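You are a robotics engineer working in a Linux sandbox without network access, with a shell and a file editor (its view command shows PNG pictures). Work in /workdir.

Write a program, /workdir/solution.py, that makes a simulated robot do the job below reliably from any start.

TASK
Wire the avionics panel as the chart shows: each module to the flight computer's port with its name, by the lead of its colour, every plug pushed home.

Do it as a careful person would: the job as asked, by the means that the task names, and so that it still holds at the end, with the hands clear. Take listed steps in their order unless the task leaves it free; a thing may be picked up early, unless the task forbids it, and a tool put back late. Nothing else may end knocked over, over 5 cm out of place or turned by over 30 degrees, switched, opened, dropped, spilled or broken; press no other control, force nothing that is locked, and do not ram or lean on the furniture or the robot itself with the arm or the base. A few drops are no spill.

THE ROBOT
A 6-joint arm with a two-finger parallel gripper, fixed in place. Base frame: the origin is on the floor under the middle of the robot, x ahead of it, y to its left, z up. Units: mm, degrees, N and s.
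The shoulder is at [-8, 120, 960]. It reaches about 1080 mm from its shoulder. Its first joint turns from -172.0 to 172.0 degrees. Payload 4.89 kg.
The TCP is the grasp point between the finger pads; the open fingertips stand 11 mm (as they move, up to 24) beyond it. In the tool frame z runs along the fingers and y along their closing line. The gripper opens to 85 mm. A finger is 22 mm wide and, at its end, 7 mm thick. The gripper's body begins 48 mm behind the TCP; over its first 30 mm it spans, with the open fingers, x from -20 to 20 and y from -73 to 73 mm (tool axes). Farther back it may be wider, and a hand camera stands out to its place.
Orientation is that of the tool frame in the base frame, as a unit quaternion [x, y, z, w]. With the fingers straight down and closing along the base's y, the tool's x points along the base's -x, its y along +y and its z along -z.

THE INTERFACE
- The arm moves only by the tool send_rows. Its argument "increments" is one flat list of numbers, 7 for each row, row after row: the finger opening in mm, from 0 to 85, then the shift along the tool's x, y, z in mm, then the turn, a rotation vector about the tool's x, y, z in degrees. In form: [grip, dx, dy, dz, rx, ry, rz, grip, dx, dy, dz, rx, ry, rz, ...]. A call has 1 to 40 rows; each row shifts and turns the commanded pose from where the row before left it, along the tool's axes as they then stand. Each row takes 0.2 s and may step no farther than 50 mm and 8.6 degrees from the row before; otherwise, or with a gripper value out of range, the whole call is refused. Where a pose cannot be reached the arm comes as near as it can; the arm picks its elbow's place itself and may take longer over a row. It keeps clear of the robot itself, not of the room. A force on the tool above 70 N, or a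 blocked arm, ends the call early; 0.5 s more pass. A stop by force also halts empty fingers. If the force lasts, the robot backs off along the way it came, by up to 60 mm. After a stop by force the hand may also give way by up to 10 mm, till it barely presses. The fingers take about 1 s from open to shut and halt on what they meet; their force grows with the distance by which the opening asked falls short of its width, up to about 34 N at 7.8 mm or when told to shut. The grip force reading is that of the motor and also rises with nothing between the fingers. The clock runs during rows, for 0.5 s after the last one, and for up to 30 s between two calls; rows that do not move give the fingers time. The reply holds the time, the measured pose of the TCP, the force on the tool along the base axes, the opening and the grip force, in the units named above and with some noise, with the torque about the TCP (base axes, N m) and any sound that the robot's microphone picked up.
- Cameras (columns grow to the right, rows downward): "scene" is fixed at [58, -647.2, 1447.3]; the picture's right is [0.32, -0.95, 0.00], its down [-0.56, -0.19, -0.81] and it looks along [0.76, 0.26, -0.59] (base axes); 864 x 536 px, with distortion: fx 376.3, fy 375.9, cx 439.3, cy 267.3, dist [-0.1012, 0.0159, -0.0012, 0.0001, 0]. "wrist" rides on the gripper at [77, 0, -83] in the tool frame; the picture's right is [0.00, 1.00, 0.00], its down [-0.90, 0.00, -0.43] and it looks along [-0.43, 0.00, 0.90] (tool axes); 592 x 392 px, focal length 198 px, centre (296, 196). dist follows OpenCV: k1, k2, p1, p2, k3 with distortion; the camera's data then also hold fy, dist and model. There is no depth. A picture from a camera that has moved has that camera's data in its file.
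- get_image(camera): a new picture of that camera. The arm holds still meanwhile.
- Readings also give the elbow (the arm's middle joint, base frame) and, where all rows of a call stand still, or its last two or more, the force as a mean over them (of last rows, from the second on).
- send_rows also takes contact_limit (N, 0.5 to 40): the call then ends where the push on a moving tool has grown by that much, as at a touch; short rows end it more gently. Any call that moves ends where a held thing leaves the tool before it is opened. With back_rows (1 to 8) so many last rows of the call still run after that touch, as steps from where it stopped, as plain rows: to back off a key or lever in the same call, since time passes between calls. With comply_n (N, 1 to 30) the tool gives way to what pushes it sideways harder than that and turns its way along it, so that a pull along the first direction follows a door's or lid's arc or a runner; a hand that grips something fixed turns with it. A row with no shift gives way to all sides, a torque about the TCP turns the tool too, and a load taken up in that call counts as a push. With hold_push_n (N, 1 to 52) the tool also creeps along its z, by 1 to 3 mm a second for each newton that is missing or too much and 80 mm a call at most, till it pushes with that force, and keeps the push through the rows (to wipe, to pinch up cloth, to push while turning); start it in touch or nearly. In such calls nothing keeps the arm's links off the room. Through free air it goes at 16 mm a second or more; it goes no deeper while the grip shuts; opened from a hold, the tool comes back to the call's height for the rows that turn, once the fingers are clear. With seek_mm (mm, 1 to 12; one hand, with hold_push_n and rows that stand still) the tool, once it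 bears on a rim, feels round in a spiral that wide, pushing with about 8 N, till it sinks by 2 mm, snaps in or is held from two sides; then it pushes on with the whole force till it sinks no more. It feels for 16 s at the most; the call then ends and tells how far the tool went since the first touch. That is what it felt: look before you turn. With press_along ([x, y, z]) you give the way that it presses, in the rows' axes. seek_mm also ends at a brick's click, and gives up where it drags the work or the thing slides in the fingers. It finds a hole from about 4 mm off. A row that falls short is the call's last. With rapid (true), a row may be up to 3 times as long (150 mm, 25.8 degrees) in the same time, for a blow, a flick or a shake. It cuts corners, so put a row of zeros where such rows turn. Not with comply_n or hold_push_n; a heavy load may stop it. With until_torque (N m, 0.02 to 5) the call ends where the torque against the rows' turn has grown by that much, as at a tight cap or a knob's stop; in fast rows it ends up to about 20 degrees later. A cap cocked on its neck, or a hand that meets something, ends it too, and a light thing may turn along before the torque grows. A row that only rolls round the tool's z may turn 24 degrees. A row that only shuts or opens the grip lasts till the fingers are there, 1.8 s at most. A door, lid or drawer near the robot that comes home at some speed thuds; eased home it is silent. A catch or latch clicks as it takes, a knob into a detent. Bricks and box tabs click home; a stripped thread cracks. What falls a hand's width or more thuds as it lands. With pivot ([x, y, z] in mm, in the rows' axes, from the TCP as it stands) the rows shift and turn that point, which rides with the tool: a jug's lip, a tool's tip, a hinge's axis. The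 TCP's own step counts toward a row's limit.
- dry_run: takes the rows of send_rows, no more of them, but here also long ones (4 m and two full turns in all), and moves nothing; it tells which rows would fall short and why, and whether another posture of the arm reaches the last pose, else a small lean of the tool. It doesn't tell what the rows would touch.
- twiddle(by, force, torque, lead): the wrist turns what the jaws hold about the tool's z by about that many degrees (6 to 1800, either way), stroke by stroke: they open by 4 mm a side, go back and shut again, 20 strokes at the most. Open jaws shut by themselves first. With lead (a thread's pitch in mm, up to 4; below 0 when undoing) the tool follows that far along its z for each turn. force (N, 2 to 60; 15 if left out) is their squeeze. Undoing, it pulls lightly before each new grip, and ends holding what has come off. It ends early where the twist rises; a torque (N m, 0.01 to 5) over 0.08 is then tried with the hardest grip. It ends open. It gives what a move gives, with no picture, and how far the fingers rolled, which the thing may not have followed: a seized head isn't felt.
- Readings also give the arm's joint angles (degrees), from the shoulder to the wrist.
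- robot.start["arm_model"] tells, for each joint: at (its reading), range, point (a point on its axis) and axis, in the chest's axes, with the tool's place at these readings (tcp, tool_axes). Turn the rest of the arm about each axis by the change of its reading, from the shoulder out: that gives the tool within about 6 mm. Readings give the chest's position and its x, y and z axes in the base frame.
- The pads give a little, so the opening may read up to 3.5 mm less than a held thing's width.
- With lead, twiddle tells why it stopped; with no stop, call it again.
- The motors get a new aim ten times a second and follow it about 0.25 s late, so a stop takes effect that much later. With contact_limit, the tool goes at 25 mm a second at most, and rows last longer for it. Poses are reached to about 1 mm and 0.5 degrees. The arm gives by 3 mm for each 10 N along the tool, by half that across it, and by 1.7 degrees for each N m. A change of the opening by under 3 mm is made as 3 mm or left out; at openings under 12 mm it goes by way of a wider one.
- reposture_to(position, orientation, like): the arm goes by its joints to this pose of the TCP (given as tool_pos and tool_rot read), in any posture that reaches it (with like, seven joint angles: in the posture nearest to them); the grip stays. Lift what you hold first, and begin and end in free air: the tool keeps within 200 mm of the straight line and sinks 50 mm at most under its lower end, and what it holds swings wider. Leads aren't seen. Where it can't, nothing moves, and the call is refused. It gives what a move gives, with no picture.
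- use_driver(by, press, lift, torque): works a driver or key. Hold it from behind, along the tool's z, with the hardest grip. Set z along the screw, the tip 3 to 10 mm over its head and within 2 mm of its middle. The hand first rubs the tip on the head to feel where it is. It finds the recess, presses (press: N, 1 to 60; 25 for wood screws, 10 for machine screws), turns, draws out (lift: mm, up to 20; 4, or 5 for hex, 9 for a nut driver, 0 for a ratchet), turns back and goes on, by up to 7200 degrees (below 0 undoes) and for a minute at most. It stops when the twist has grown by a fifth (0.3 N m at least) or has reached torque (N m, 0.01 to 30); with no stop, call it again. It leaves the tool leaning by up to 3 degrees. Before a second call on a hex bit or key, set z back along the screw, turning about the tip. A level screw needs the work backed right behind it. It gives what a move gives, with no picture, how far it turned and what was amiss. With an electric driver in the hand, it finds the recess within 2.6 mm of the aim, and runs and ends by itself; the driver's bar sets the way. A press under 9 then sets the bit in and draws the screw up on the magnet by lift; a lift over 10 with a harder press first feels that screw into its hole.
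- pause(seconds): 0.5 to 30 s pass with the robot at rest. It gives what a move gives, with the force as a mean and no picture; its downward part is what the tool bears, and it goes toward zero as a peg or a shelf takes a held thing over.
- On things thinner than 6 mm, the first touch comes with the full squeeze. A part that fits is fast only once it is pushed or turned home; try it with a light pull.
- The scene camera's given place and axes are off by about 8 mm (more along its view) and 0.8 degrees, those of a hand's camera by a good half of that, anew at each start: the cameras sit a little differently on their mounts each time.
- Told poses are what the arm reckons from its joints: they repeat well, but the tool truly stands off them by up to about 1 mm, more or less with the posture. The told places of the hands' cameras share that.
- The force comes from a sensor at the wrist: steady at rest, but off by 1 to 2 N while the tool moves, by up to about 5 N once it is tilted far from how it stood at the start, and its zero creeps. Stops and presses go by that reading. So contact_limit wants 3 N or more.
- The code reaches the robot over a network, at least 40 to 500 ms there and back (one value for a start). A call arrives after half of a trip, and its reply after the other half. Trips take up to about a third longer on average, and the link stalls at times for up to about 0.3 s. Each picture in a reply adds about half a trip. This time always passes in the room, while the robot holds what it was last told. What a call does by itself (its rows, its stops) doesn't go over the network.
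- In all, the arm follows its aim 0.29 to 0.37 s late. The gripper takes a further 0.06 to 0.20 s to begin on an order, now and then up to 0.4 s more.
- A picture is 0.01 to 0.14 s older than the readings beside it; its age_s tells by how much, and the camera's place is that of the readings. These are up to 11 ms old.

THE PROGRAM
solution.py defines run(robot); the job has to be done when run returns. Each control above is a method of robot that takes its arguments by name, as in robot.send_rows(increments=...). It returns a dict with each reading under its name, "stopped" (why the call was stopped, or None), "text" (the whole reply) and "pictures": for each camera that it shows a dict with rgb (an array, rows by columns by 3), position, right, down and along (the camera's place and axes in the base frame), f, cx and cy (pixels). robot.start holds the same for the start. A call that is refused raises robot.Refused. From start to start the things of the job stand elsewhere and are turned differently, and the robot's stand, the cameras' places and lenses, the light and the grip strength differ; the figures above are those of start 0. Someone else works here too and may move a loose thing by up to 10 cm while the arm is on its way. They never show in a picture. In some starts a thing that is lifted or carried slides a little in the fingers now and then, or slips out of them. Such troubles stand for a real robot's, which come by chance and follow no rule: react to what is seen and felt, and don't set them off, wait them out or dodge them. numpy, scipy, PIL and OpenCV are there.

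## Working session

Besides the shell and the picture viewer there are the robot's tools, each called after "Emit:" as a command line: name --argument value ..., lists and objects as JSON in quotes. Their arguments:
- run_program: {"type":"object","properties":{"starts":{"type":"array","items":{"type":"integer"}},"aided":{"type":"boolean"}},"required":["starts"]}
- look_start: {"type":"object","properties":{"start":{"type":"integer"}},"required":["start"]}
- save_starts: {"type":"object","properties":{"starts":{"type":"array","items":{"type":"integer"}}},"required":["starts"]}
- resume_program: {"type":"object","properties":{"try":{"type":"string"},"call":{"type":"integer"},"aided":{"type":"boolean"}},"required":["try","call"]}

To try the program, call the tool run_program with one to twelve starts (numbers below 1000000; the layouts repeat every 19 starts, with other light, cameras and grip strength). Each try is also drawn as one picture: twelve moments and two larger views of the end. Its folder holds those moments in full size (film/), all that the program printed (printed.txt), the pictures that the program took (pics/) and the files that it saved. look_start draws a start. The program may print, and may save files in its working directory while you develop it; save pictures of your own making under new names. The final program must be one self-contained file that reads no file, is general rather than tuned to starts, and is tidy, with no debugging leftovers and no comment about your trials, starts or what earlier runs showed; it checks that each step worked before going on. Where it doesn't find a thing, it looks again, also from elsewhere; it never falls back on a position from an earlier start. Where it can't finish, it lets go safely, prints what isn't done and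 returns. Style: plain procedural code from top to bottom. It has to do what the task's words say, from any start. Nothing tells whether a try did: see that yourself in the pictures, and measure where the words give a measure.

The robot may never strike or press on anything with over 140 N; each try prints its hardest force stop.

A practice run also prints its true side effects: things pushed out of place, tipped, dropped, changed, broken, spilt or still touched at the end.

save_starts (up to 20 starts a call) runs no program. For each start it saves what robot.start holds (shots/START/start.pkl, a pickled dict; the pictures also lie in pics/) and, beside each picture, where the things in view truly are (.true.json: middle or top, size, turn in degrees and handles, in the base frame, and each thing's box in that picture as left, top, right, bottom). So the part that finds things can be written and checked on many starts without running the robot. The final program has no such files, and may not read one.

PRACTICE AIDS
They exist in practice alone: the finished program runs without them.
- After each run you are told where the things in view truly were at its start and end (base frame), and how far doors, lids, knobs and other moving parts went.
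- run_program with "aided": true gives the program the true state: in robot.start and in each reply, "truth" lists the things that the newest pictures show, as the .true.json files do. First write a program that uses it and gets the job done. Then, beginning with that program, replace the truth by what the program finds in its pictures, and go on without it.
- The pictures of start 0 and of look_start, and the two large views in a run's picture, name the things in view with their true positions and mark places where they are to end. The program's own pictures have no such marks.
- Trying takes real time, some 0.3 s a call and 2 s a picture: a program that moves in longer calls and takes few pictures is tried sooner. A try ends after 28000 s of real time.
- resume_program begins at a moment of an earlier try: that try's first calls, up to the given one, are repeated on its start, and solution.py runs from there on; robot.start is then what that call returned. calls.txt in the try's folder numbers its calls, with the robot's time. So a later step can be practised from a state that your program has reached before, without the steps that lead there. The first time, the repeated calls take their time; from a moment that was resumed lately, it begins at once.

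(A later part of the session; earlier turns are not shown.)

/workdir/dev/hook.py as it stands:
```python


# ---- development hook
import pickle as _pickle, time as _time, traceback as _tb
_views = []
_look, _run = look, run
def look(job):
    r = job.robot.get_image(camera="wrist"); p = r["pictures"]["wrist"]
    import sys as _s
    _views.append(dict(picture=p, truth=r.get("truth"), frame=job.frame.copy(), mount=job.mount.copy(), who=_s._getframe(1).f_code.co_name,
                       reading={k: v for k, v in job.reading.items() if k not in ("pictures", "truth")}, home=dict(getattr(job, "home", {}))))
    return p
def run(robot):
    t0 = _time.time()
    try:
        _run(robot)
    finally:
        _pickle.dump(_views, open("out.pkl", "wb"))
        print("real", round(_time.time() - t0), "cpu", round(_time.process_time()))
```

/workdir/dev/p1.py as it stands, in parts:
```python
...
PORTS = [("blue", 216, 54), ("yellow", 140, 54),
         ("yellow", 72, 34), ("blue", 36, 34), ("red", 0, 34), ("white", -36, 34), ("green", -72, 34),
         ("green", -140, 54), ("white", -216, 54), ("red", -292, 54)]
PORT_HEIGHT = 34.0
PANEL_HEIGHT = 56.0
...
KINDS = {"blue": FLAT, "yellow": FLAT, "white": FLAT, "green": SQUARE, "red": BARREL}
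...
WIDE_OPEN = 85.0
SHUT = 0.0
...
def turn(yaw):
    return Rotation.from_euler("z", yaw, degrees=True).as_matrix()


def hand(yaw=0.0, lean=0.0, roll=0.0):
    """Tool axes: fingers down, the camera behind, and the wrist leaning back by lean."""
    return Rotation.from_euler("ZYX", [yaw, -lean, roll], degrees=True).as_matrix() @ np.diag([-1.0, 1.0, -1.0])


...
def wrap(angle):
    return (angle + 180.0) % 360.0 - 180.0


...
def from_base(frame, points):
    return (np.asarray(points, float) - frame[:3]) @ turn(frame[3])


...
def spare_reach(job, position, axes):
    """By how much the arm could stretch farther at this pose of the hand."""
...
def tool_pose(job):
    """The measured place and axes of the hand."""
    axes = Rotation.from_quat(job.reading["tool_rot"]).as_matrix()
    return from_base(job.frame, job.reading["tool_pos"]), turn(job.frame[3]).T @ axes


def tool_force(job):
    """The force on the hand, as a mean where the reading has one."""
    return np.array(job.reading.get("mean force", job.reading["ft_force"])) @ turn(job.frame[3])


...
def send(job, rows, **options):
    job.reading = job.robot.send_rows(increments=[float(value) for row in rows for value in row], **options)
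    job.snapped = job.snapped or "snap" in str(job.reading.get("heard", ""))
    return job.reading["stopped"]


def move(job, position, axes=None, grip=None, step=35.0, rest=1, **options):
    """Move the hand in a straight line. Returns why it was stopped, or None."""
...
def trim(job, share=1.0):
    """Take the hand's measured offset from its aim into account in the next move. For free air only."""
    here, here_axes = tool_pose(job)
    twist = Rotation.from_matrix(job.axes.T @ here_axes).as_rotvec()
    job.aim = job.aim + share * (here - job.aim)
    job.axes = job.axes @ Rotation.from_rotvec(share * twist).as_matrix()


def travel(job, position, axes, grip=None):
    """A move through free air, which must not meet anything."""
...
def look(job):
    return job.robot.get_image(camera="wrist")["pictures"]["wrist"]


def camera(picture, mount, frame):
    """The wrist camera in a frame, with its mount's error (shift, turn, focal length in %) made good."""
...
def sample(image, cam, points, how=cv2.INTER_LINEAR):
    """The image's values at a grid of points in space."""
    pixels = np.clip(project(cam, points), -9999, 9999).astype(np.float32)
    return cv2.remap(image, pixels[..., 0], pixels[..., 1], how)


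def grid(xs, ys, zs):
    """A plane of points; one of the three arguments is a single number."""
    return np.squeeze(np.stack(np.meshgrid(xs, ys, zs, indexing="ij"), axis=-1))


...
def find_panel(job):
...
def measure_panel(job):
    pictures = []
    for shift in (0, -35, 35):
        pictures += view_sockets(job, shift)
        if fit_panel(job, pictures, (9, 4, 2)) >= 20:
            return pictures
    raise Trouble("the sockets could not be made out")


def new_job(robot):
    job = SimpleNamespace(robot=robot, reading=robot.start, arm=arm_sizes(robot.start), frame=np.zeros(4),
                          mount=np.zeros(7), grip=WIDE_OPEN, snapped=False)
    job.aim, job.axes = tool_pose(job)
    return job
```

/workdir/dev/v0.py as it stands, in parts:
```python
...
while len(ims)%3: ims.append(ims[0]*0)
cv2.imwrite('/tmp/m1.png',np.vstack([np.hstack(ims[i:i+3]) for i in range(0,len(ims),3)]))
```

```bash
cd /workdir && ls shots/0 shots/0/pics; python3 - <<'E'
import json,glob,numpy as np,pickle
for f in sorted(glob.glob(f'shots/0/*.true.json')+glob.glob(f'shots/0/pics/*.true.json')):
    d=json.load(open(f)); print(f,[t['name'] for t in d]); print(d[1])
for r in ('008_start0','008_start11','008_start17'):
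    V=pickle.load(open(f'runs/{r}/out.pkl','rb'))
    print(r,{(t['name'],tuple(t['centre']),t.get('yaw')) for v in V for t in v['truth'] if 'plug' not in t['name'] and 'lead' not in t['name']})
E
```

```text
shots/0:
pics
start.pkl

shots/0/pics:
000_scene.json
000_scene.png
000_scene.true.json
000_wrist.json
000_wrist.png
000_wrist.true.jsonTraceback (most recent call last):
  File "<stdin>", line 3, in <module>
TypeError: string indices must be integers, not 'str'
```

```bash
cd /workdir && python3 - <<'E'
import json,glob,numpy as np,pickle
for f in sorted(glob.glob(f'shots/0/pics/*.true.json')):
    d=json.load(open(f)); print(f,d.keys(),[t['name'] for t in d['things']]); print(d['things'][1])
for r in ('008_start0','008_start11','008_start17'):
    V=pickle.load(open(f'runs/{r}/out.pkl','rb'))
    print(r,{(t['name'],tuple(t['centre']),t.get('yaw')) for v in V for t in v['truth'] if 'plug' not in t['name'] and 'lead' not in t['name']})
E
```

```text
shots/0/pics/000_scene.true.json dict_keys(['time_s', 'things']) ['blue lead', 'blue plug', 'blue plug', 'yellow lead', 'yellow plug', 'yellow plug', 'green lead', 'green plug', 'green plug', 'white lead', 'white plug', 'white plug', 'red lead', 'red plug', 'red plug']
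{'name': 'blue plug', 'centre': [625.0, 251.0, 745.0], 'size': [17.0, 10.0, 39.0], 'yaw': -91.0, 'tilt': 90, 'foot_top_z': [740.0, 750.0], 'box': [206, 285, 219, 296]}
shots/0/pics/000_wrist.true.json dict_keys(['time_s', 'things']) ['blue lead', 'blue plug', 'blue plug', 'yellow lead', 'yellow plug', 'yellow plug', 'green lead', 'green plug', 'green plug', 'white lead', 'white plug', 'white plug', 'red lead', 'red plug', 'red plug']
{'name': 'blue plug', 'centre': [625.0, 251.0, 745.0], 'size': [17.0, 10.0, 39.0], 'yaw': -91.0, 'tilt': 90, 'foot_top_z': [740.0, 750.0], 'box': [265, 233, 273, 248]}
008_start0 {('wiring chart', (974.0, 81.0, 873.0), -89.0)}
008_start11 {('wiring chart', (1158.0, 165.0, 873.0), -96.0)}
008_start17 {('wiring chart', (1166.0, 103.0, 873.0), -90.0)}
```

```bash
cd /workdir/dev && python3 - <<'E'
s=open('p1.py').read()
s=s.replace("(9, 4, 2)","(12, 5, 2)")
s=s.replace('''job.snapped = job.snapped or "snap" in str(job.reading.get("heard", ""))''','''job.snapped = job.snapped or "snap" in job.reading["text"]''')
open('p1.py','w').write(s)
E
cat > p2aid.py <<'E'


def true_plugs(job):
    plugs = []
    for t in _views[-1]["truth"]:
        if "plug" in t["name"]:
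            colour, yaw = t["name"].split()[0], wrap(t["yaw"] + 90 - job.frame[3])
            c = from_base(job.frame, t["centre"]) - turn(yaw) @ [8 if colour == "green" else 6.5, 0, 0]
            if not (c[2] > 25 and c[0] > -25):
                plugs.append(SimpleNamespace(colour=colour, place=c[:2], yaw=yaw, t=t))
    return plugs


def survey(job):
    plugs = {}
    for y in (170, -210):
        travel(job, (-103, y, 217), hand(), WIDE_OPEN)
        look(job)
        for p in true_plugs(job):
            plugs[tuple(p.t["centre"])] = p
    return list(plugs.values())


def inspect(job, plug, lean):
    position = np.array([*plug.place, 0]) + turn(plug.yaw) @ [30, 0, 115]
    axes = hand(plug.yaw, max(lean, 15))
    while spare_reach(job, position, axes) < 12:
        position[0] -= 5
    travel(job, position, axes, KINDS[plug.colour].width + 9)
    look(job)
    return min([p for p in true_plugs(job) if p.colour == plug.colour], key=lambda p: np.linalg.norm(p.place - plug.place))
E
cat > p3.py <<'E'


# ---------------------------------------------------------------- handling a plug

FINGER_REACH = 23.7
FINGER_HALF_WIDTH = 11.0
CARRY_HEIGHT = 54.0

# Corners of the hand in the tool frame, with the fingers a little open.
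HAND_CORNERS = np.array([(a * x, b * y, z) for x, y, z in ((11, 21, 20), (14, 27, -12), (20, 40, -30), (20, 62, -48))
                         for a in (-1, 1) for b in (-1, 1)] + [(-57, 30, -72), (-57, -30, -72)], float)


def grasp_pose(place, yaw, lean, behind=2.5):
    """Where the hand stands with its fingertips round a spot, just clear of the bench."""
    axes = hand(yaw, lean)
    tips = np.array([*place, 0.8 + FINGER_HALF_WIDTH * np.sin(np.radians(lean))]) - turn(yaw) @ [behind, 0, 0]
    return tips - FINGER_REACH * axes[:, 2], axes


def panel_gap(position, axes):
    """How far the hand stays in front of the panel, which steps back towards its top."""
    corners = position + HAND_CORNERS @ axes.T
    front = np.select([corners[:, 2] < 10, corners[:, 2] < PANEL_HEIGHT + 4, corners[:, 2] < 88], [-4.0, 0.0, 26.0], 40.0)
    return (front - corners[:, 0]).min()


def choose_lean(job, plug, port):
    """The least lean with which the hand gets at both the plug and its port, or None."""
    for lean in (0, 5, 10, 15, 20, 25, 30):
        at_plug, at_port = grasp_pose(plug.place, plug.yaw, lean), grasp_pose((-5, port[1]), 0, lean)
        if (panel_gap(*at_plug) > 3 and spare_reach(job, *at_plug) > 15
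                and spare_reach(job, at_port[0] + [0, 0, 40], at_port[1]) > 15):
            return lean
    return None


def nose_place(job):
    """The measured place of the held plug's nose."""
    position, axes = tool_pose(job)
    return position + axes @ job.held.nose


def move_nose(job, target, **options):
    """Bring the held plug's nose to a place, with the plug square to the panel."""
    return move(job, np.array(target) - job.held.axes @ job.held.nose, job.held.axes, **options)


def pick_up(job, plug, lean):
    kind = KINDS[plug.colour]
    position, axes = grasp_pose(plug.place, plug.yaw, lean)
    travel(job, position - 45 * axes[:, 2], axes, kind.width + 9)
    travel(job, position - 17 * axes[:, 2], axes)
    trim(job, 0.8)
    stopped = move(job, position - [0, 0, 3.5], axes, step=2.0, contact_limit=4)
    here = tool_pose(job)[0]
    note("touch", stopped and "stop", here - position)
    move(job, job.aim + [0, 0, 1.3], rest=0)
    move(job, job.aim, grip=SHUT, rest=2)
    here, here_axes = tool_pose(job)
    note("grip", job.reading["width"], here - position, tool_force(job))
    if abs(job.reading["width"] - kind.width) > 1.2:
        move(job, job.aim, grip=kind.width + 9, rest=1)
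        travel(job, position - 60 * axes[:, 2], axes)
        return False
    nose = here_axes.T @ (np.array([*plug.place, kind.height / 2]) + turn(plug.yaw) @ [kind.nose, 0, 0] - here)
    job.held = SimpleNamespace(kind=kind, nose=nose * [1, 0, 1], axes=hand(0, lean))
    return True


def carry(job, port):
    start = nose_place(job)
    back = min(0.0, -30 - start[0])
    move(job, job.aim + [back, 0, 12], step=10)
    move(job, job.aim + [0, 0, CARRY_HEIGHT - start[2] - 12], step=15)
    look(job)
    stopped = move_nose(job, (-35, port[1], CARRY_HEIGHT), contact_limit=8)
    note("carried", stopped, tool_force(job), job.reading["width"])
    move_nose(job, (-9, port[1], 47), step=10)
    look(job)
    return job.reading["width"] > 8


def push_in(job, port):
    kind = job.held.kind
    if not move_nose(job, (7, port[1], 47), step=1.0, contact_limit=4):
        note("no face")
        return False
    face = nose_place(job)[0]
    for dy, dz in ((0, 0), (0, 1.8), (0, -1.8), (1.8, 0), (-1.8, 0), (1.8, 1.8), (-1.8, 1.8), (1.8, -1.8), (-1.8, -1.8)):
        mouth = np.array([face, port[1] + dy, PORT_HEIGHT + dz])
        move(job, job.aim - [7, 0, 0], rest=0)
        move_nose(job, mouth - [7, 0, 0], step=8)
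        for gap in (4, 1.5):
            trim(job, 0.8)
            move_nose(job, mouth - [gap, 0, 0])
        err = nose_place(job) - mouth
        job.snapped = False
        move_nose(job, mouth + [kind.depth + 9, 0, 0], step=0.8, contact_limit=15)
        depth = nose_place(job)[0] - face
        note("probe", round(face, 1), (dy, dz), "err", err[1:], "got", nose_place(job) - mouth, tool_force(job), job.snapped)
        if depth > 3:
            break
    else:
        return False
    move_nose(job, mouth + [kind.depth + 14, 0, 0], step=0.8, contact_limit=26)
    depth = nose_place(job)[0] - face
    note("home", nose_place(job) - mouth, tool_force(job), job.snapped)
    return job.snapped or depth > kind.depth - 1


def let_go(job):
    move(job, job.aim, grip=job.held.kind.width + 8, rest=1)
    move(job, job.aim - 30 * job.axes[:, 2], step=12, rest=0)
    travel(job, job.aim + [-10, 0, 45], job.axes)
    job.held = None


def run(robot):
    job = new_job(robot)
    job.home = {}
    find_panel(job)
    measure_panel(job)
    note("frame", job.frame, job.mount)
    for colour in ("yellow", "blue", "green", "white", "red"):
        for attempt in range(4):
            ports = [port for port in PORTS if port[0] == colour and port not in job.home]
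            if not ports:
                break
            plugs = sorted([p for p in survey(job) if p.colour == colour], key=lambda p: -p.place[1])
            if len(plugs) != len(ports):
                note(colour, "count", len(plugs)); break
            first = 0
            if len(plugs) == 2:
                first = int(abs(plugs[0].place[1] - ports[1][1] - 100) < abs(ports[0][1] - plugs[1].place[1] - 100))
            plug, port = plugs[first], ports[first]
            lean = choose_lean(job, plug, port)
            note("==", port[:2], plug.place, round(plug.yaw), plug.t["tilt"], plug.t["foot_top_z"], "lean", lean, "t", job.reading["clock"])
            if lean is None:
                break
            plug = inspect(job, plug, lean)
            if not pick_up(job, plug, lean):
                continue
            if carry(job, port) and push_in(job, port):
                job.home[port] = True
            elif job.reading["width"] > 8:
                move(job, job.aim - [60, 0, 0]); move(job, job.aim - [0, 0, nose_place(job)[2] - 8], contact_limit=4)
            let_go(job)
    survey(job)
    print("home", len(job.home), job.reading["clock"])
E
python3 - <<'E'
s=open('/workdir/dev/hook.py').read()
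s=s.replace("_views = []\n",'''_views = []
_log = open("log.txt", "w")
def note(*a):
    print(*[np.round(x, 1).tolist() if isinstance(x, (np.ndarray, np.floating)) else x for x in a], f"[v{len(_views)}]", file=_log, flush=True)
''').replace('''home=dict(getattr(job, "home", {})))''','''home=list(getattr(job, "home", {})), held=getattr(job, "held", None))''')
open('/workdir/dev/hook.py','w').write(s)
E
cat p1.py p2aid.py p3.py hook.py > ../solution.py; python3 -c "import sys; sys.path.insert(0,'..'); import solution"; rm -f log.txt
```

```text
(no output)
```

Emit:
run_program --starts '[19,30]' --aided true

```text
start 19: the program ran to its end; ended at 570 s after 325 calls; force stops 0; side effects: none; picture: runs/009_start19/film.png
truly, at the start (base frame, mm): blue lead middle [500.0, 224.0, 742.0]; blue plug middle [625.0, 251.0, 745.0], turned -91.0 degrees; blue plug middle [625.0, 195.0, 745.0], turned -91.0 degrees; yellow lead middle [637.0, 103.0, 743.0]; yellow plug middle [733.0, 188.0, 745.0], turned -61.0 degrees; yellow plug middle [760.0, 140.0, 745.0], turned -61.0 degrees; green lead middle [506.0, -78.0, 743.0]; green plug middle [636.0, -75.0, 746.0], turned -101.0 degrees; green plug middle [625.0, -130.0, 746.0], turned -101.0 degrees; white lead middle [467.0, -257.0, 742.0]; white plug middle [580.0, -195.0, 745.0], turned -74.0 degrees; white plug middle [595.0, -249.0, 745.0], turned -74.0 degrees; red lead middle [589.0, -15.0, 743.0]; red plug middle [703.0, 41.0, 746.0], turned -73.0 degrees; red plug middle [728.0, -41.0, 746.0], turned -73.0 degrees
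truly, at the end (base frame, mm): blue lead middle [652.0, 165.0, 757.0]; blue plug middle [769.0, 254.0, 774.0], turned -90.0 degrees; blue plug middle [769.0, 74.0, 774.0], turned -90.0 degrees; yellow lead middle [647.0, 144.0, 754.0]; yellow plug middle [769.0, 178.0, 773.0], turned -90.0 degrees; yellow plug middle [769.0, 110.0, 774.0], turned -90.0 degrees; green lead middle [665.0, -160.0, 758.0]; green plug middle [757.0, -94.0, 746.0], turned -69.0 degrees; green plug middle [770.0, -103.0, 774.0], turned -86.0 degrees; white lead middle [630.0, -225.0, 749.0]; white plug middle [638.0, -106.0, 745.0], turned -31.0 degrees; white plug middle [770.0, -178.0, 774.0], turned -90.0 degrees; red lead middle [666.0, -103.0, 758.0]; red plug middle [770.0, 38.0, 774.0], turned -90.0 degrees; red plug middle [770.0, -254.0, 774.0], turned -90.0 degrees; wiring chart middle [974.0, 81.0, 873.0], turned -89.0 degrees
home 9 569.7
real 421 cpu 5

start 30: the program ran to its end; ended at 557 s after 302 calls; force stops 0; side effects: none; picture: runs/009_start30/film.png
truly, at the start (base frame, mm): blue lead middle [664.0, 370.0, 743.0]; blue plug middle [790.0, 386.0, 745.0], turned -94.0 degrees; blue plug middle [786.0, 330.0, 745.0], turned -97.0 degrees; yellow lead middle [716.0, 298.0, 744.0]; yellow plug middle [844.0, 312.0, 745.0], turned -96.0 degrees; yellow plug middle [837.0, 256.0, 745.0], turned -94.0 degrees; green lead middle [710.0, 31.0, 743.0]; green plug middle [837.0, 62.0, 746.0], turned -89.0 degrees; green plug middle [838.0, 6.0, 746.0], turned -89.0 degrees; white lead middle [730.0, -99.0, 743.0]; white plug middle [854.0, -130.0, 745.0], turned -117.0 degrees; white plug middle [829.0, -180.0, 745.0], turned -117.0 degrees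; red lead middle [776.0, 207.0, 743.0]; red plug middle [910.0, 192.0, 746.0], turned -117.0 degrees; red plug middle [875.0, 114.0, 746.0], turned -114.0 degrees
truly, at the end (base frame, mm): blue lead middle [800.0, 325.0, 756.0]; blue plug middle [919.0, 404.0, 774.0], turned -90.0 degrees; blue plug middle [916.0, 228.0, 772.0], turned -106.0 degrees; yellow lead middle [799.0, 259.0, 756.0]; yellow plug middle [899.0, 287.0, 745.0], turned -134.0 degrees; yellow plug middle [919.0, 260.0, 774.0], turned -90.0 degrees; green lead middle [798.0, 78.0, 755.0]; green plug middle [921.0, 116.0, 774.0], turned -88.0 degrees; green plug middle [922.0, 48.0, 774.0], turned -90.0 degrees; white lead middle [829.0, 74.0, 763.0]; white plug middle [917.0, 150.0, 772.0], turned -83.0 degrees; white plug middle [919.0, -28.0, 774.0], turned -90.0 degrees; red lead middle [775.0, 180.0, 749.0]; red plug middle [920.0, 188.0, 774.0], turned -90.0 degrees; red plug middle [874.0, 108.0, 746.0], turned -101.0 degrees; wiring chart middle [1158.0, 164.0, 873.0], turned -96.0 degrees
home 9 557.0
real 409 cpu 6
```

```bash
cd /workdir && cat runs/009_start19/log.txt; echo; cat runs/009_start30/log.txt
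```

```text
frame [780.2, 37.8, 739.6, -0.0] [4.2, 2.0, -10.0, -0.0, -0.1, -0.1, -0.2] [v8]
== ('yellow', 72) [-26.0, 99.1] 29 90 [740.0, 750.0] lean 15 t 32.2 [v10]
touch stop [-0.3, -0.7, -0.5] [v11]
grip 16.7 [-0.4, -0.7, 0.5] [-0.5, -0.2, 0.2] [v11]
carried None [-1.1, -0.9, -0.7] 16.7 [v12]
probe -0.7 (0, 0) err [0.5, -0.6] got [6.6, 0.3, -0.0] [3.8, -1.8, -3.3] False [v13]
home [8.9, 0.4, 0.0] [-3.2, -0.8, 0.9] True [v13]
== ('yellow', 140) [-54.4, 148.0] 20 90 [740.0, 750.0] lean 0 t 77.7 [v15]
touch stop [0.5, 0.8, -0.6] [v16]
grip 16.7 [0.4, 1.0, 0.6] [-0.2, 0.0, 0.1] [v16]
carried None [-0.2, -0.1, 0.0] 16.7 [v17]
probe -1.0 (0, 0) err [0.6, 0.1] got [4.8, 0.3, 0.4] [-1.6, -0.0, -0.1] False [v18]
home [9.1, 0.1, -0.2] [-5.3, 0.7, -0.9] True [v18]
== ('blue', 216) [-161.8, 213.3] -1 90 [740.0, 750.0] lean 0 t 123.2 [v20]
touch stop [0.6, 0.2, -0.4] [v21]
grip 17.1 [0.6, 0.4, 0.5] [-0.4, -0.3, -0.2] [v21]
carried None [-0.8, -0.3, -0.5] 16.7 [v22]
probe -1.7 (0, 0) err [-0.1, -0.2] got [7.8, 0.3, -0.0] [6.0, 0.9, -2.0] True [v23]
home [9.0, 0.6, 0.2] [-5.8, 0.1, 3.0] True [v23]
== ('blue', 36) [-141.5, 130.1] -50 90 [740.0, 750.0] lean 0 t 172.7 [v25]
touch stop [1.0, 0.6, 7.9] [v26]
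grip 2.8 [1.5, 0.6, 9.6] [2.6, 0.0, 1.9] [v26]
== ('blue', 36) [-148.0, 122.5] -55 90 [740.0, 750.0] lean 0 t 194.7 [v28]
touch stop [-0.2, 0.3, 3.3] [v29]
grip 16.7 [-0.2, 0.4, 4.6] [0.6, 0.1, 0.6] [v29]
carried None [-0.7, 0.4, -0.2] 16.7 [v30]
probe -1.5 (0, 0) err [0.1, 1.0] got [0.0, 0.2, 0.5] [-0.6, -0.0, -0.4] False [v31]
probe -1.5 (0, 1.8) err [-0.1, 0.6] got [0.2, 0.5, 0.3] [-1.2, 0.1, -0.7] False [v31]
probe -1.5 (0, -1.8) err [0.6, 0.5] got [7.3, 0.2, 0.1] [5.8, 0.9, -1.4] False [v31]
home [9.1, 0.4, -0.1] [-4.7, 1.6, 1.9] True [v31]
== ('green', -72) [-152.0, -111.3] -11 90 [740.0, 753.0] lean 0 t 259.4 [v33]
touch stop [0.5, 0.5, 3.3] [v34]
grip 16.1 [0.6, 0.8, 4.4] [-0.3, 0.2, -0.3] [v34]
carried None [-0.5, -0.2, 0.2] 16.1 [v35]
probe -1.7 (0, 0) err [0.1, -0.6] got [10.5, 0.2, 0.1] [1.6, -0.5, 0.4] False [v36]
home [12.9, 0.2, -0.1] [-5.5, 1.4, 3.2] True [v36]
== ('green', -140) [-154.7, -172.1] -46 90 [740.0, 753.0] lean 0 t 308.2 [v38]
touch stop [-0.1, 0.0, -0.3] [v39]
grip 16.1 [-0.2, -0.1, 0.6] [-0.3, -0.2, 0.4] [v39]
carried None [-0.6, 0.2, -0.4] 16.1 [v40]
probe -2.1 (0, 0) err [0.5, -0.0] got [10.4, 0.5, -0.0] [2.3, -1.1, -1.2] False [v41]
home [13.0, 0.2, 0.0] [-3.9, 0.4, 1.4] True [v41]
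== ('white', -216) [-191.4, -288.7] 16 90 [740.0, 750.0] lean 0 t 357.7 [v43]
touch stop [0.8, 0.5, -0.3] [v44]
grip 16.7 [0.6, 0.4, 0.8] [-0.7, 0.2, 0.6] [v44]
carried None [-0.6, -0.1, -0.1] 16.7 [v45]
probe -0.7 (0, 0) err [-0.1, -0.4] got [7.1, 0.1, -0.1] [5.6, -0.3, -1.4] False [v46]
home [8.7, -0.1, 0.1] [-5.8, 1.1, 1.7] True [v46]
== ('white', -36) [-164.3, -145.5] 61 90 [740.0, 750.0] lean 0 t 408.8 [v48]
touch stop [0.7, 0.4, 8.7] [v49]
grip 0.0 [0.5, 0.5, 10.0] [-0.4, 0.1, 0.3] [v49]
== ('white', -36) [-161.5, -146.4] 59 90 [740.0, 750.0] lean 0 t 429.6 [v51]
touch stop [0.4, 0.5, 8.3] [v52]
grip 0.0 [0.3, 0.5, 9.6] [-0.9, 0.0, 0.7] [v52]
== ('white', -36) [-151.0, -151.1] 54 90 [740.0, 750.0] lean 0 t 451.1 [v54]
touch stop [-0.3, 0.4, 8.5] [v55]
grip 0.0 [0.4, -0.3, 9.5] [-0.0, -0.2, 1.1] [v55]
== ('red', 0) [-83.4, 1.3] 17 90 [740.0, 752.0] lean 0 t 471.8 [v57]
touch stop [-0.1, 0.3, -0.1] [v58]
grip 13.3 [-0.1, 0.1, 0.8] [-0.9, 0.1, 0.4] [v58]
carried None [-0.7, -0.2, 0.0] 13.3 [v59]
probe -0.4 (0, 0) err [-0.8, 0.4] got [5.2, 0.0, -0.1] [-2.6, 0.2, -0.1] False [v60]
home [9.3, 0.3, 0.2] [-6.7, 0.9, 2.5] True [v60]
== ('red', -292) [-58.3, -80.9] 19 90 [740.0, 752.0] lean 0 t 517.8 [v62]
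touch stop [0.2, 0.4, -0.2] [v63]
grip 12.7 [0.3, 0.3, 0.7] [-0.9, 0.3, 0.5] [v63]
carried stopped in row 4: the force on the tool changed by as much as was asked; the commanded pose now lies on the row's line, as far along as the tool got [-1.2, 1.3, -0.4] 12.7 [v64]
probe -1.0 (0, 0) err [0.2, 0.2] got [5.7, 0.3, 0.2] [-1.8, -0.2, -0.6] False [v65]
home [9.5, 0.4, -0.1] [-5.2, 1.5, 3.1] True [v65]

frame [928.3, 187.9, 738.8, 0.0] [2.1, 0.2, -7.6, 0.4, -0.6, -0.1, -0.0] [v8]
== ('yellow', 140) [-90.7, 124.9] -6 90 [740.0, 750.0] lean 5 t 33.4 [v10]
touch stop [-0.7, 0.8, 0.3] [v11]
grip 17.1 [-0.8, 0.8, 1.7] [-0.2, -0.2, 0.8] [v11]
carried None [-0.2, -0.2, 0.0] 16.8 [v12]
probe 1.2 (0, 0) err [0.1, -0.3] got [5.0, 0.5, 0.0] [-2.1, -0.1, 0.0] False [v13]
home [9.0, 0.7, -0.2] [-6.5, -0.4, 1.8] True [v13]
== ('yellow', 72) [-96.8, 67.6] -4 90 [740.0, 750.0] lean 0 t 81.3 [v15]
touch stop [0.3, 0.5, 4.2] [v16]
grip 16.8 [0.6, 0.5, 5.5] [-0.1, 0.1, 1.1] [v16]
carried None [-0.8, 0.5, 0.0] 16.8 [v17]
probe 0.2 (0, 0) err [0.2, -0.1] got [7.6, 0.4, -0.3] [6.4, 2.5, -1.0] True [v18]
home [9.0, 0.4, -0.3] [-4.1, 1.2, 0.4] True [v18]
== ('blue', 216) [-144.7, 198.7] -4 90 [740.0, 750.0] lean 15 t 128.9 [v20]
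touch stop [-0.8, 0.3, 0.6] [v21]
grip 16.8 [-0.5, 0.4, 1.4] [-0.5, -0.1, 0.3] [v21]
carried None [-0.6, -0.2, -0.4] 16.8 [v22]
probe 0.5 (0, 0) err [-0.4, -0.0] got [4.7, 0.4, 0.1] [-1.8, -0.2, -0.5] False [v23]
home [9.1, 0.7, 0.1] [-5.3, -0.6, 0.8] True [v23]
== ('blue', 36) [-145.5, 142.0] -16 90 [740.0, 750.0] lean 0 t 179.3 [v25]
touch stop [0.1, -0.1, 0.6] [v26]
grip 16.8 [0.3, 0.0, 1.6] [-0.1, 0.2, 0.8] [v26]
carried None [-0.8, 3.6, -0.4] 16.8 [v27]
probe 0.1 (0, 0) err [0.7, -0.0] got [5.0, 0.5, 0.1] [-1.8, 1.1, 0.1] False [v28]
home [9.3, 0.5, -0.0] [-6.4, 0.3, 2.5] True [v28]
== ('green', -72) [-99.4, -126.0] 1 90 [740.0, 753.0] lean 0 t 232.1 [v30]
touch stop [0.2, 0.3, 0.6] [v31]
grip 15.9 [0.4, 0.1, 1.7] [-0.3, 0.1, 0.8] [v31]
carried None [-0.7, -0.2, 0.0] 15.9 [v32]
probe 0.5 (0, 0) err [-0.0, 0.4] got [11.0, 0.6, 0.3] [5.1, 0.5, -0.8] False [v33]
home [12.9, 0.4, 0.0] [-5.5, 0.9, 3.2] True [v33]
== ('green', -140) [-95.0, -181.9] -21 90 [740.0, 753.0] lean 0 t 281.5 [v35]
touch stop [0.4, -0.1, 0.4] [v36]
grip 15.9 [0.3, -0.1, 1.7] [-0.6, -0.1, 0.6] [v36]
carried None [-0.9, -0.3, 0.5] 15.9 [v37]
probe 0.5 (0, 0) err [0.3, 0.0] got [11.4, 0.3, -0.2] [5.8, 0.8, -1.1] True [v38]
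home [12.8, 0.6, -0.2] [-5.3, -0.2, 0.3] True [v38]
== ('white', -216) [-105.4, -364.9] -27 90 [740.0, 750.0] lean 0 t 330.4 [v40]
touch stop [0.5, 0.3, 0.3] [v41]
grip 16.8 [0.3, 0.4, 1.5] [-0.9, 0.0, 0.8] [v41]
carried None [-1.1, -0.5, 0.4] 16.8 [v42]
probe 0.8 (0, 0) err [0.2, -0.8] got [6.2, 0.4, -0.1] [1.8, -0.5, -1.1] False [v43]
home [9.0, 0.6, -0.2] [-6.7, -0.2, 3.1] True [v43]
== ('white', -36) [-76.1, -311.4] -57 90 [740.0, 750.0] lean 0 t 384.1 [v45]
touch stop [0.7, 0.4, 0.5] [v46]
grip 16.8 [0.4, 0.3, 1.6] [-1.1, -0.4, 0.6] [v46]
carried None [-1.1, -0.8, 0.2] 17.1 [v47]
probe 0.7 (0, 0) err [0.3, 0.4] got [5.1, 0.5, -0.1] [-2.3, 0.0, -0.4] False [v48]
home [9.2, 0.2, -0.1] [-6.5, 0.3, 1.8] True [v48]
== ('red', 0) [-24.1, 7.1] -27 90 [740.0, 752.0] lean 15 t 441.9 [v50]
touch stop [-5.9, 2.8, 21.8] [v51]
grip 0.0 [-4.5, 1.8, 21.2] [-2.4, -0.4, 1.2] [v51]
== ('red', 0) [-24.1, 7.1] -27 90 [740.0, 752.0] lean 15 t 461.9 [v53]
touch stop [-1.6, 0.6, 5.3] [v54]
grip 13.2 [-2.0, 0.7, 6.9] [-1.4, -0.4, 0.8] [v54]
carried None [-1.4, -0.2, 0.0] 12.9 [v55]
probe 1.6 (0, 0) err [0.6, -0.3] got [5.6, 0.1, 0.0] [-3.2, -0.4, -0.5] False [v56]
home [15.6, 0.4, -1.2] [-2.5, -0.1, -0.1] True [v56]
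== ('red', -292) [-59.6, -72.8] -18 90 [740.0, 752.0] lean 0 t 510.9 [v58]
touch stop [0.4, 1.0, 16.1] [v59]
grip 3.9 [0.2, 1.3, 17.2] [-0.9, 0.8, 2.1] [v59]
== ('red', -292) [-60.6, -72.9] -17 90 [740.0, 752.0] lean 0 t 535.6 [v61]
touch stop [0.9, 0.6, 10.2] [v62]
grip 2.7 [0.4, 1.3, 12.8] [0.6, 2.0, 2.6] [v62]
```

View /workdir/runs/009_start30/film.png

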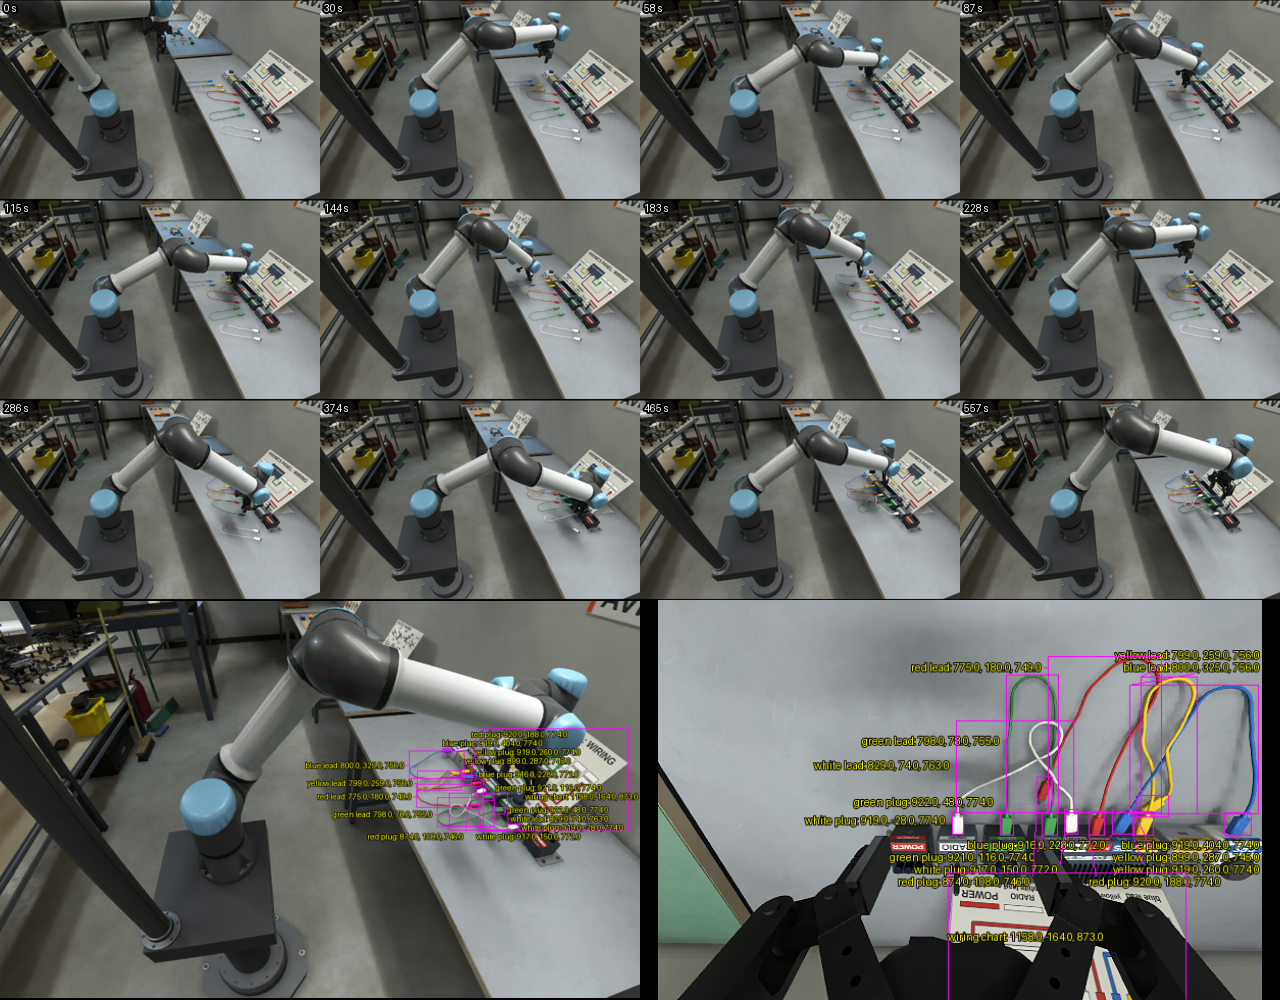

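```bash
cd /workdir/dev && cat > v1.py <<'E'
import pickle,sys,numpy as np,cv2
from p1 import *
# ortho montage of survey pairs
V=pickle.load(open(sys.argv[1]+'/out.pkl','rb'))
S=[i for i,v in enumerate(V) if v['who']=='survey']
pairs=[(S[i],S[i+1]) for i in range(0,len(S)-1,2)]
if len(sys.argv)>2: pairs=[p for p in pairs if p[0] in map(int,sys.argv[2:])]
ims=[]
c=1.3 if len(pairs)>4 else .9
for a,b in pairs:
    parts=[]
    for i,ys in ((a,np.arange(330,-20,-c)),(b,np.arange(-20,-420,-c))):
        v=V[i]; cam=camera(v['picture'],v['mount'],v['frame'])
        parts.append(sample(v['picture']['rgb'],cam,grid(np.arange(25,-300,-c),ys,5.),cv2.INTER_CUBIC))
    im=np.hstack(parts)[...,::-1].copy(); cv2.putText(im,str(a),(5,im.shape[0]-8),0,.6,(0,255,255),2); ims.append(im)
n=3 if len(pairs)>4 else 2
while len(ims)%n: ims.append(ims[0]*0)
cv2.imwrite('/tmp/m1.png',np.vstack([np.hstack(ims[i:i+n]) for i in range(0,len(ims),n)]))
E
python3 v1.py ../runs/009_start30
```

```text
(no output)
```

View /tmp/m1.png

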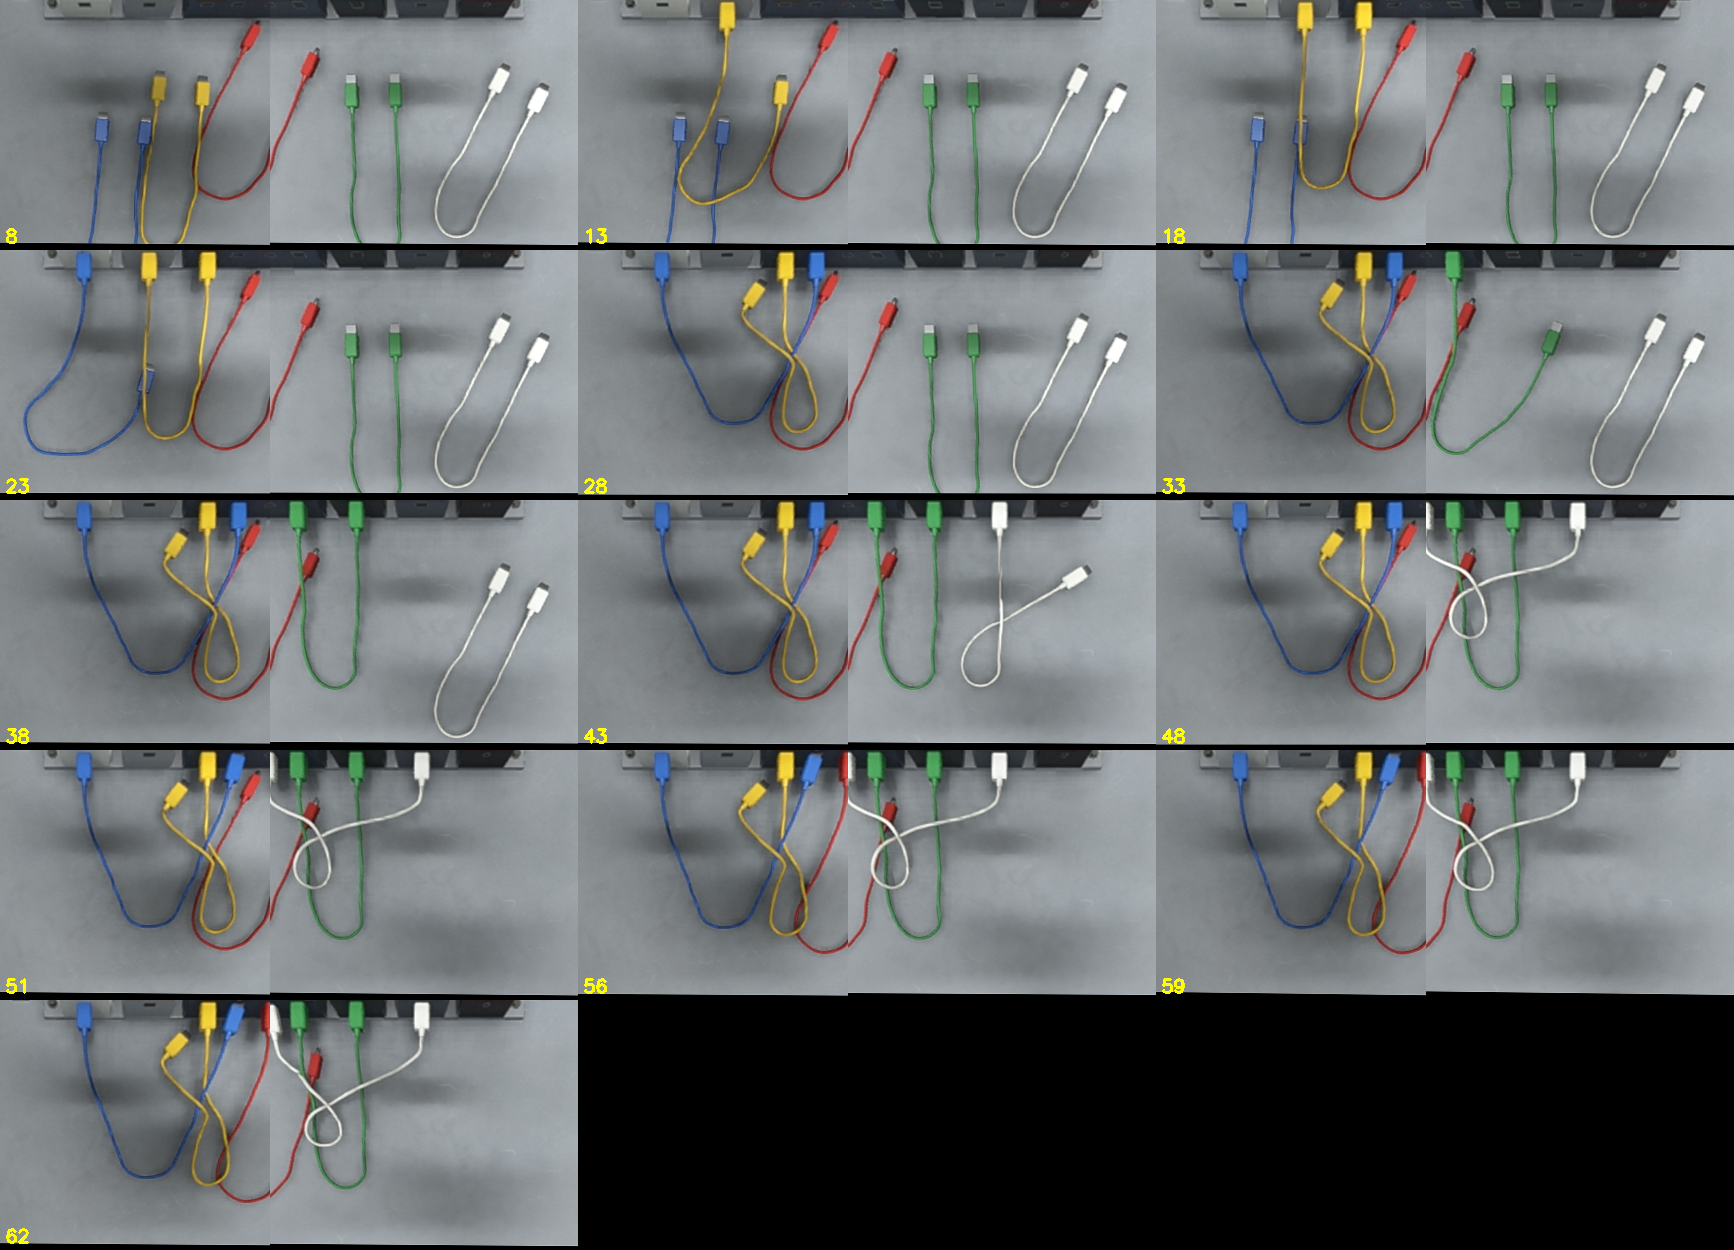

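```bash
cd /workdir/dev && python3 v1.py ../runs/009_start19
```

```text
(no output)
```

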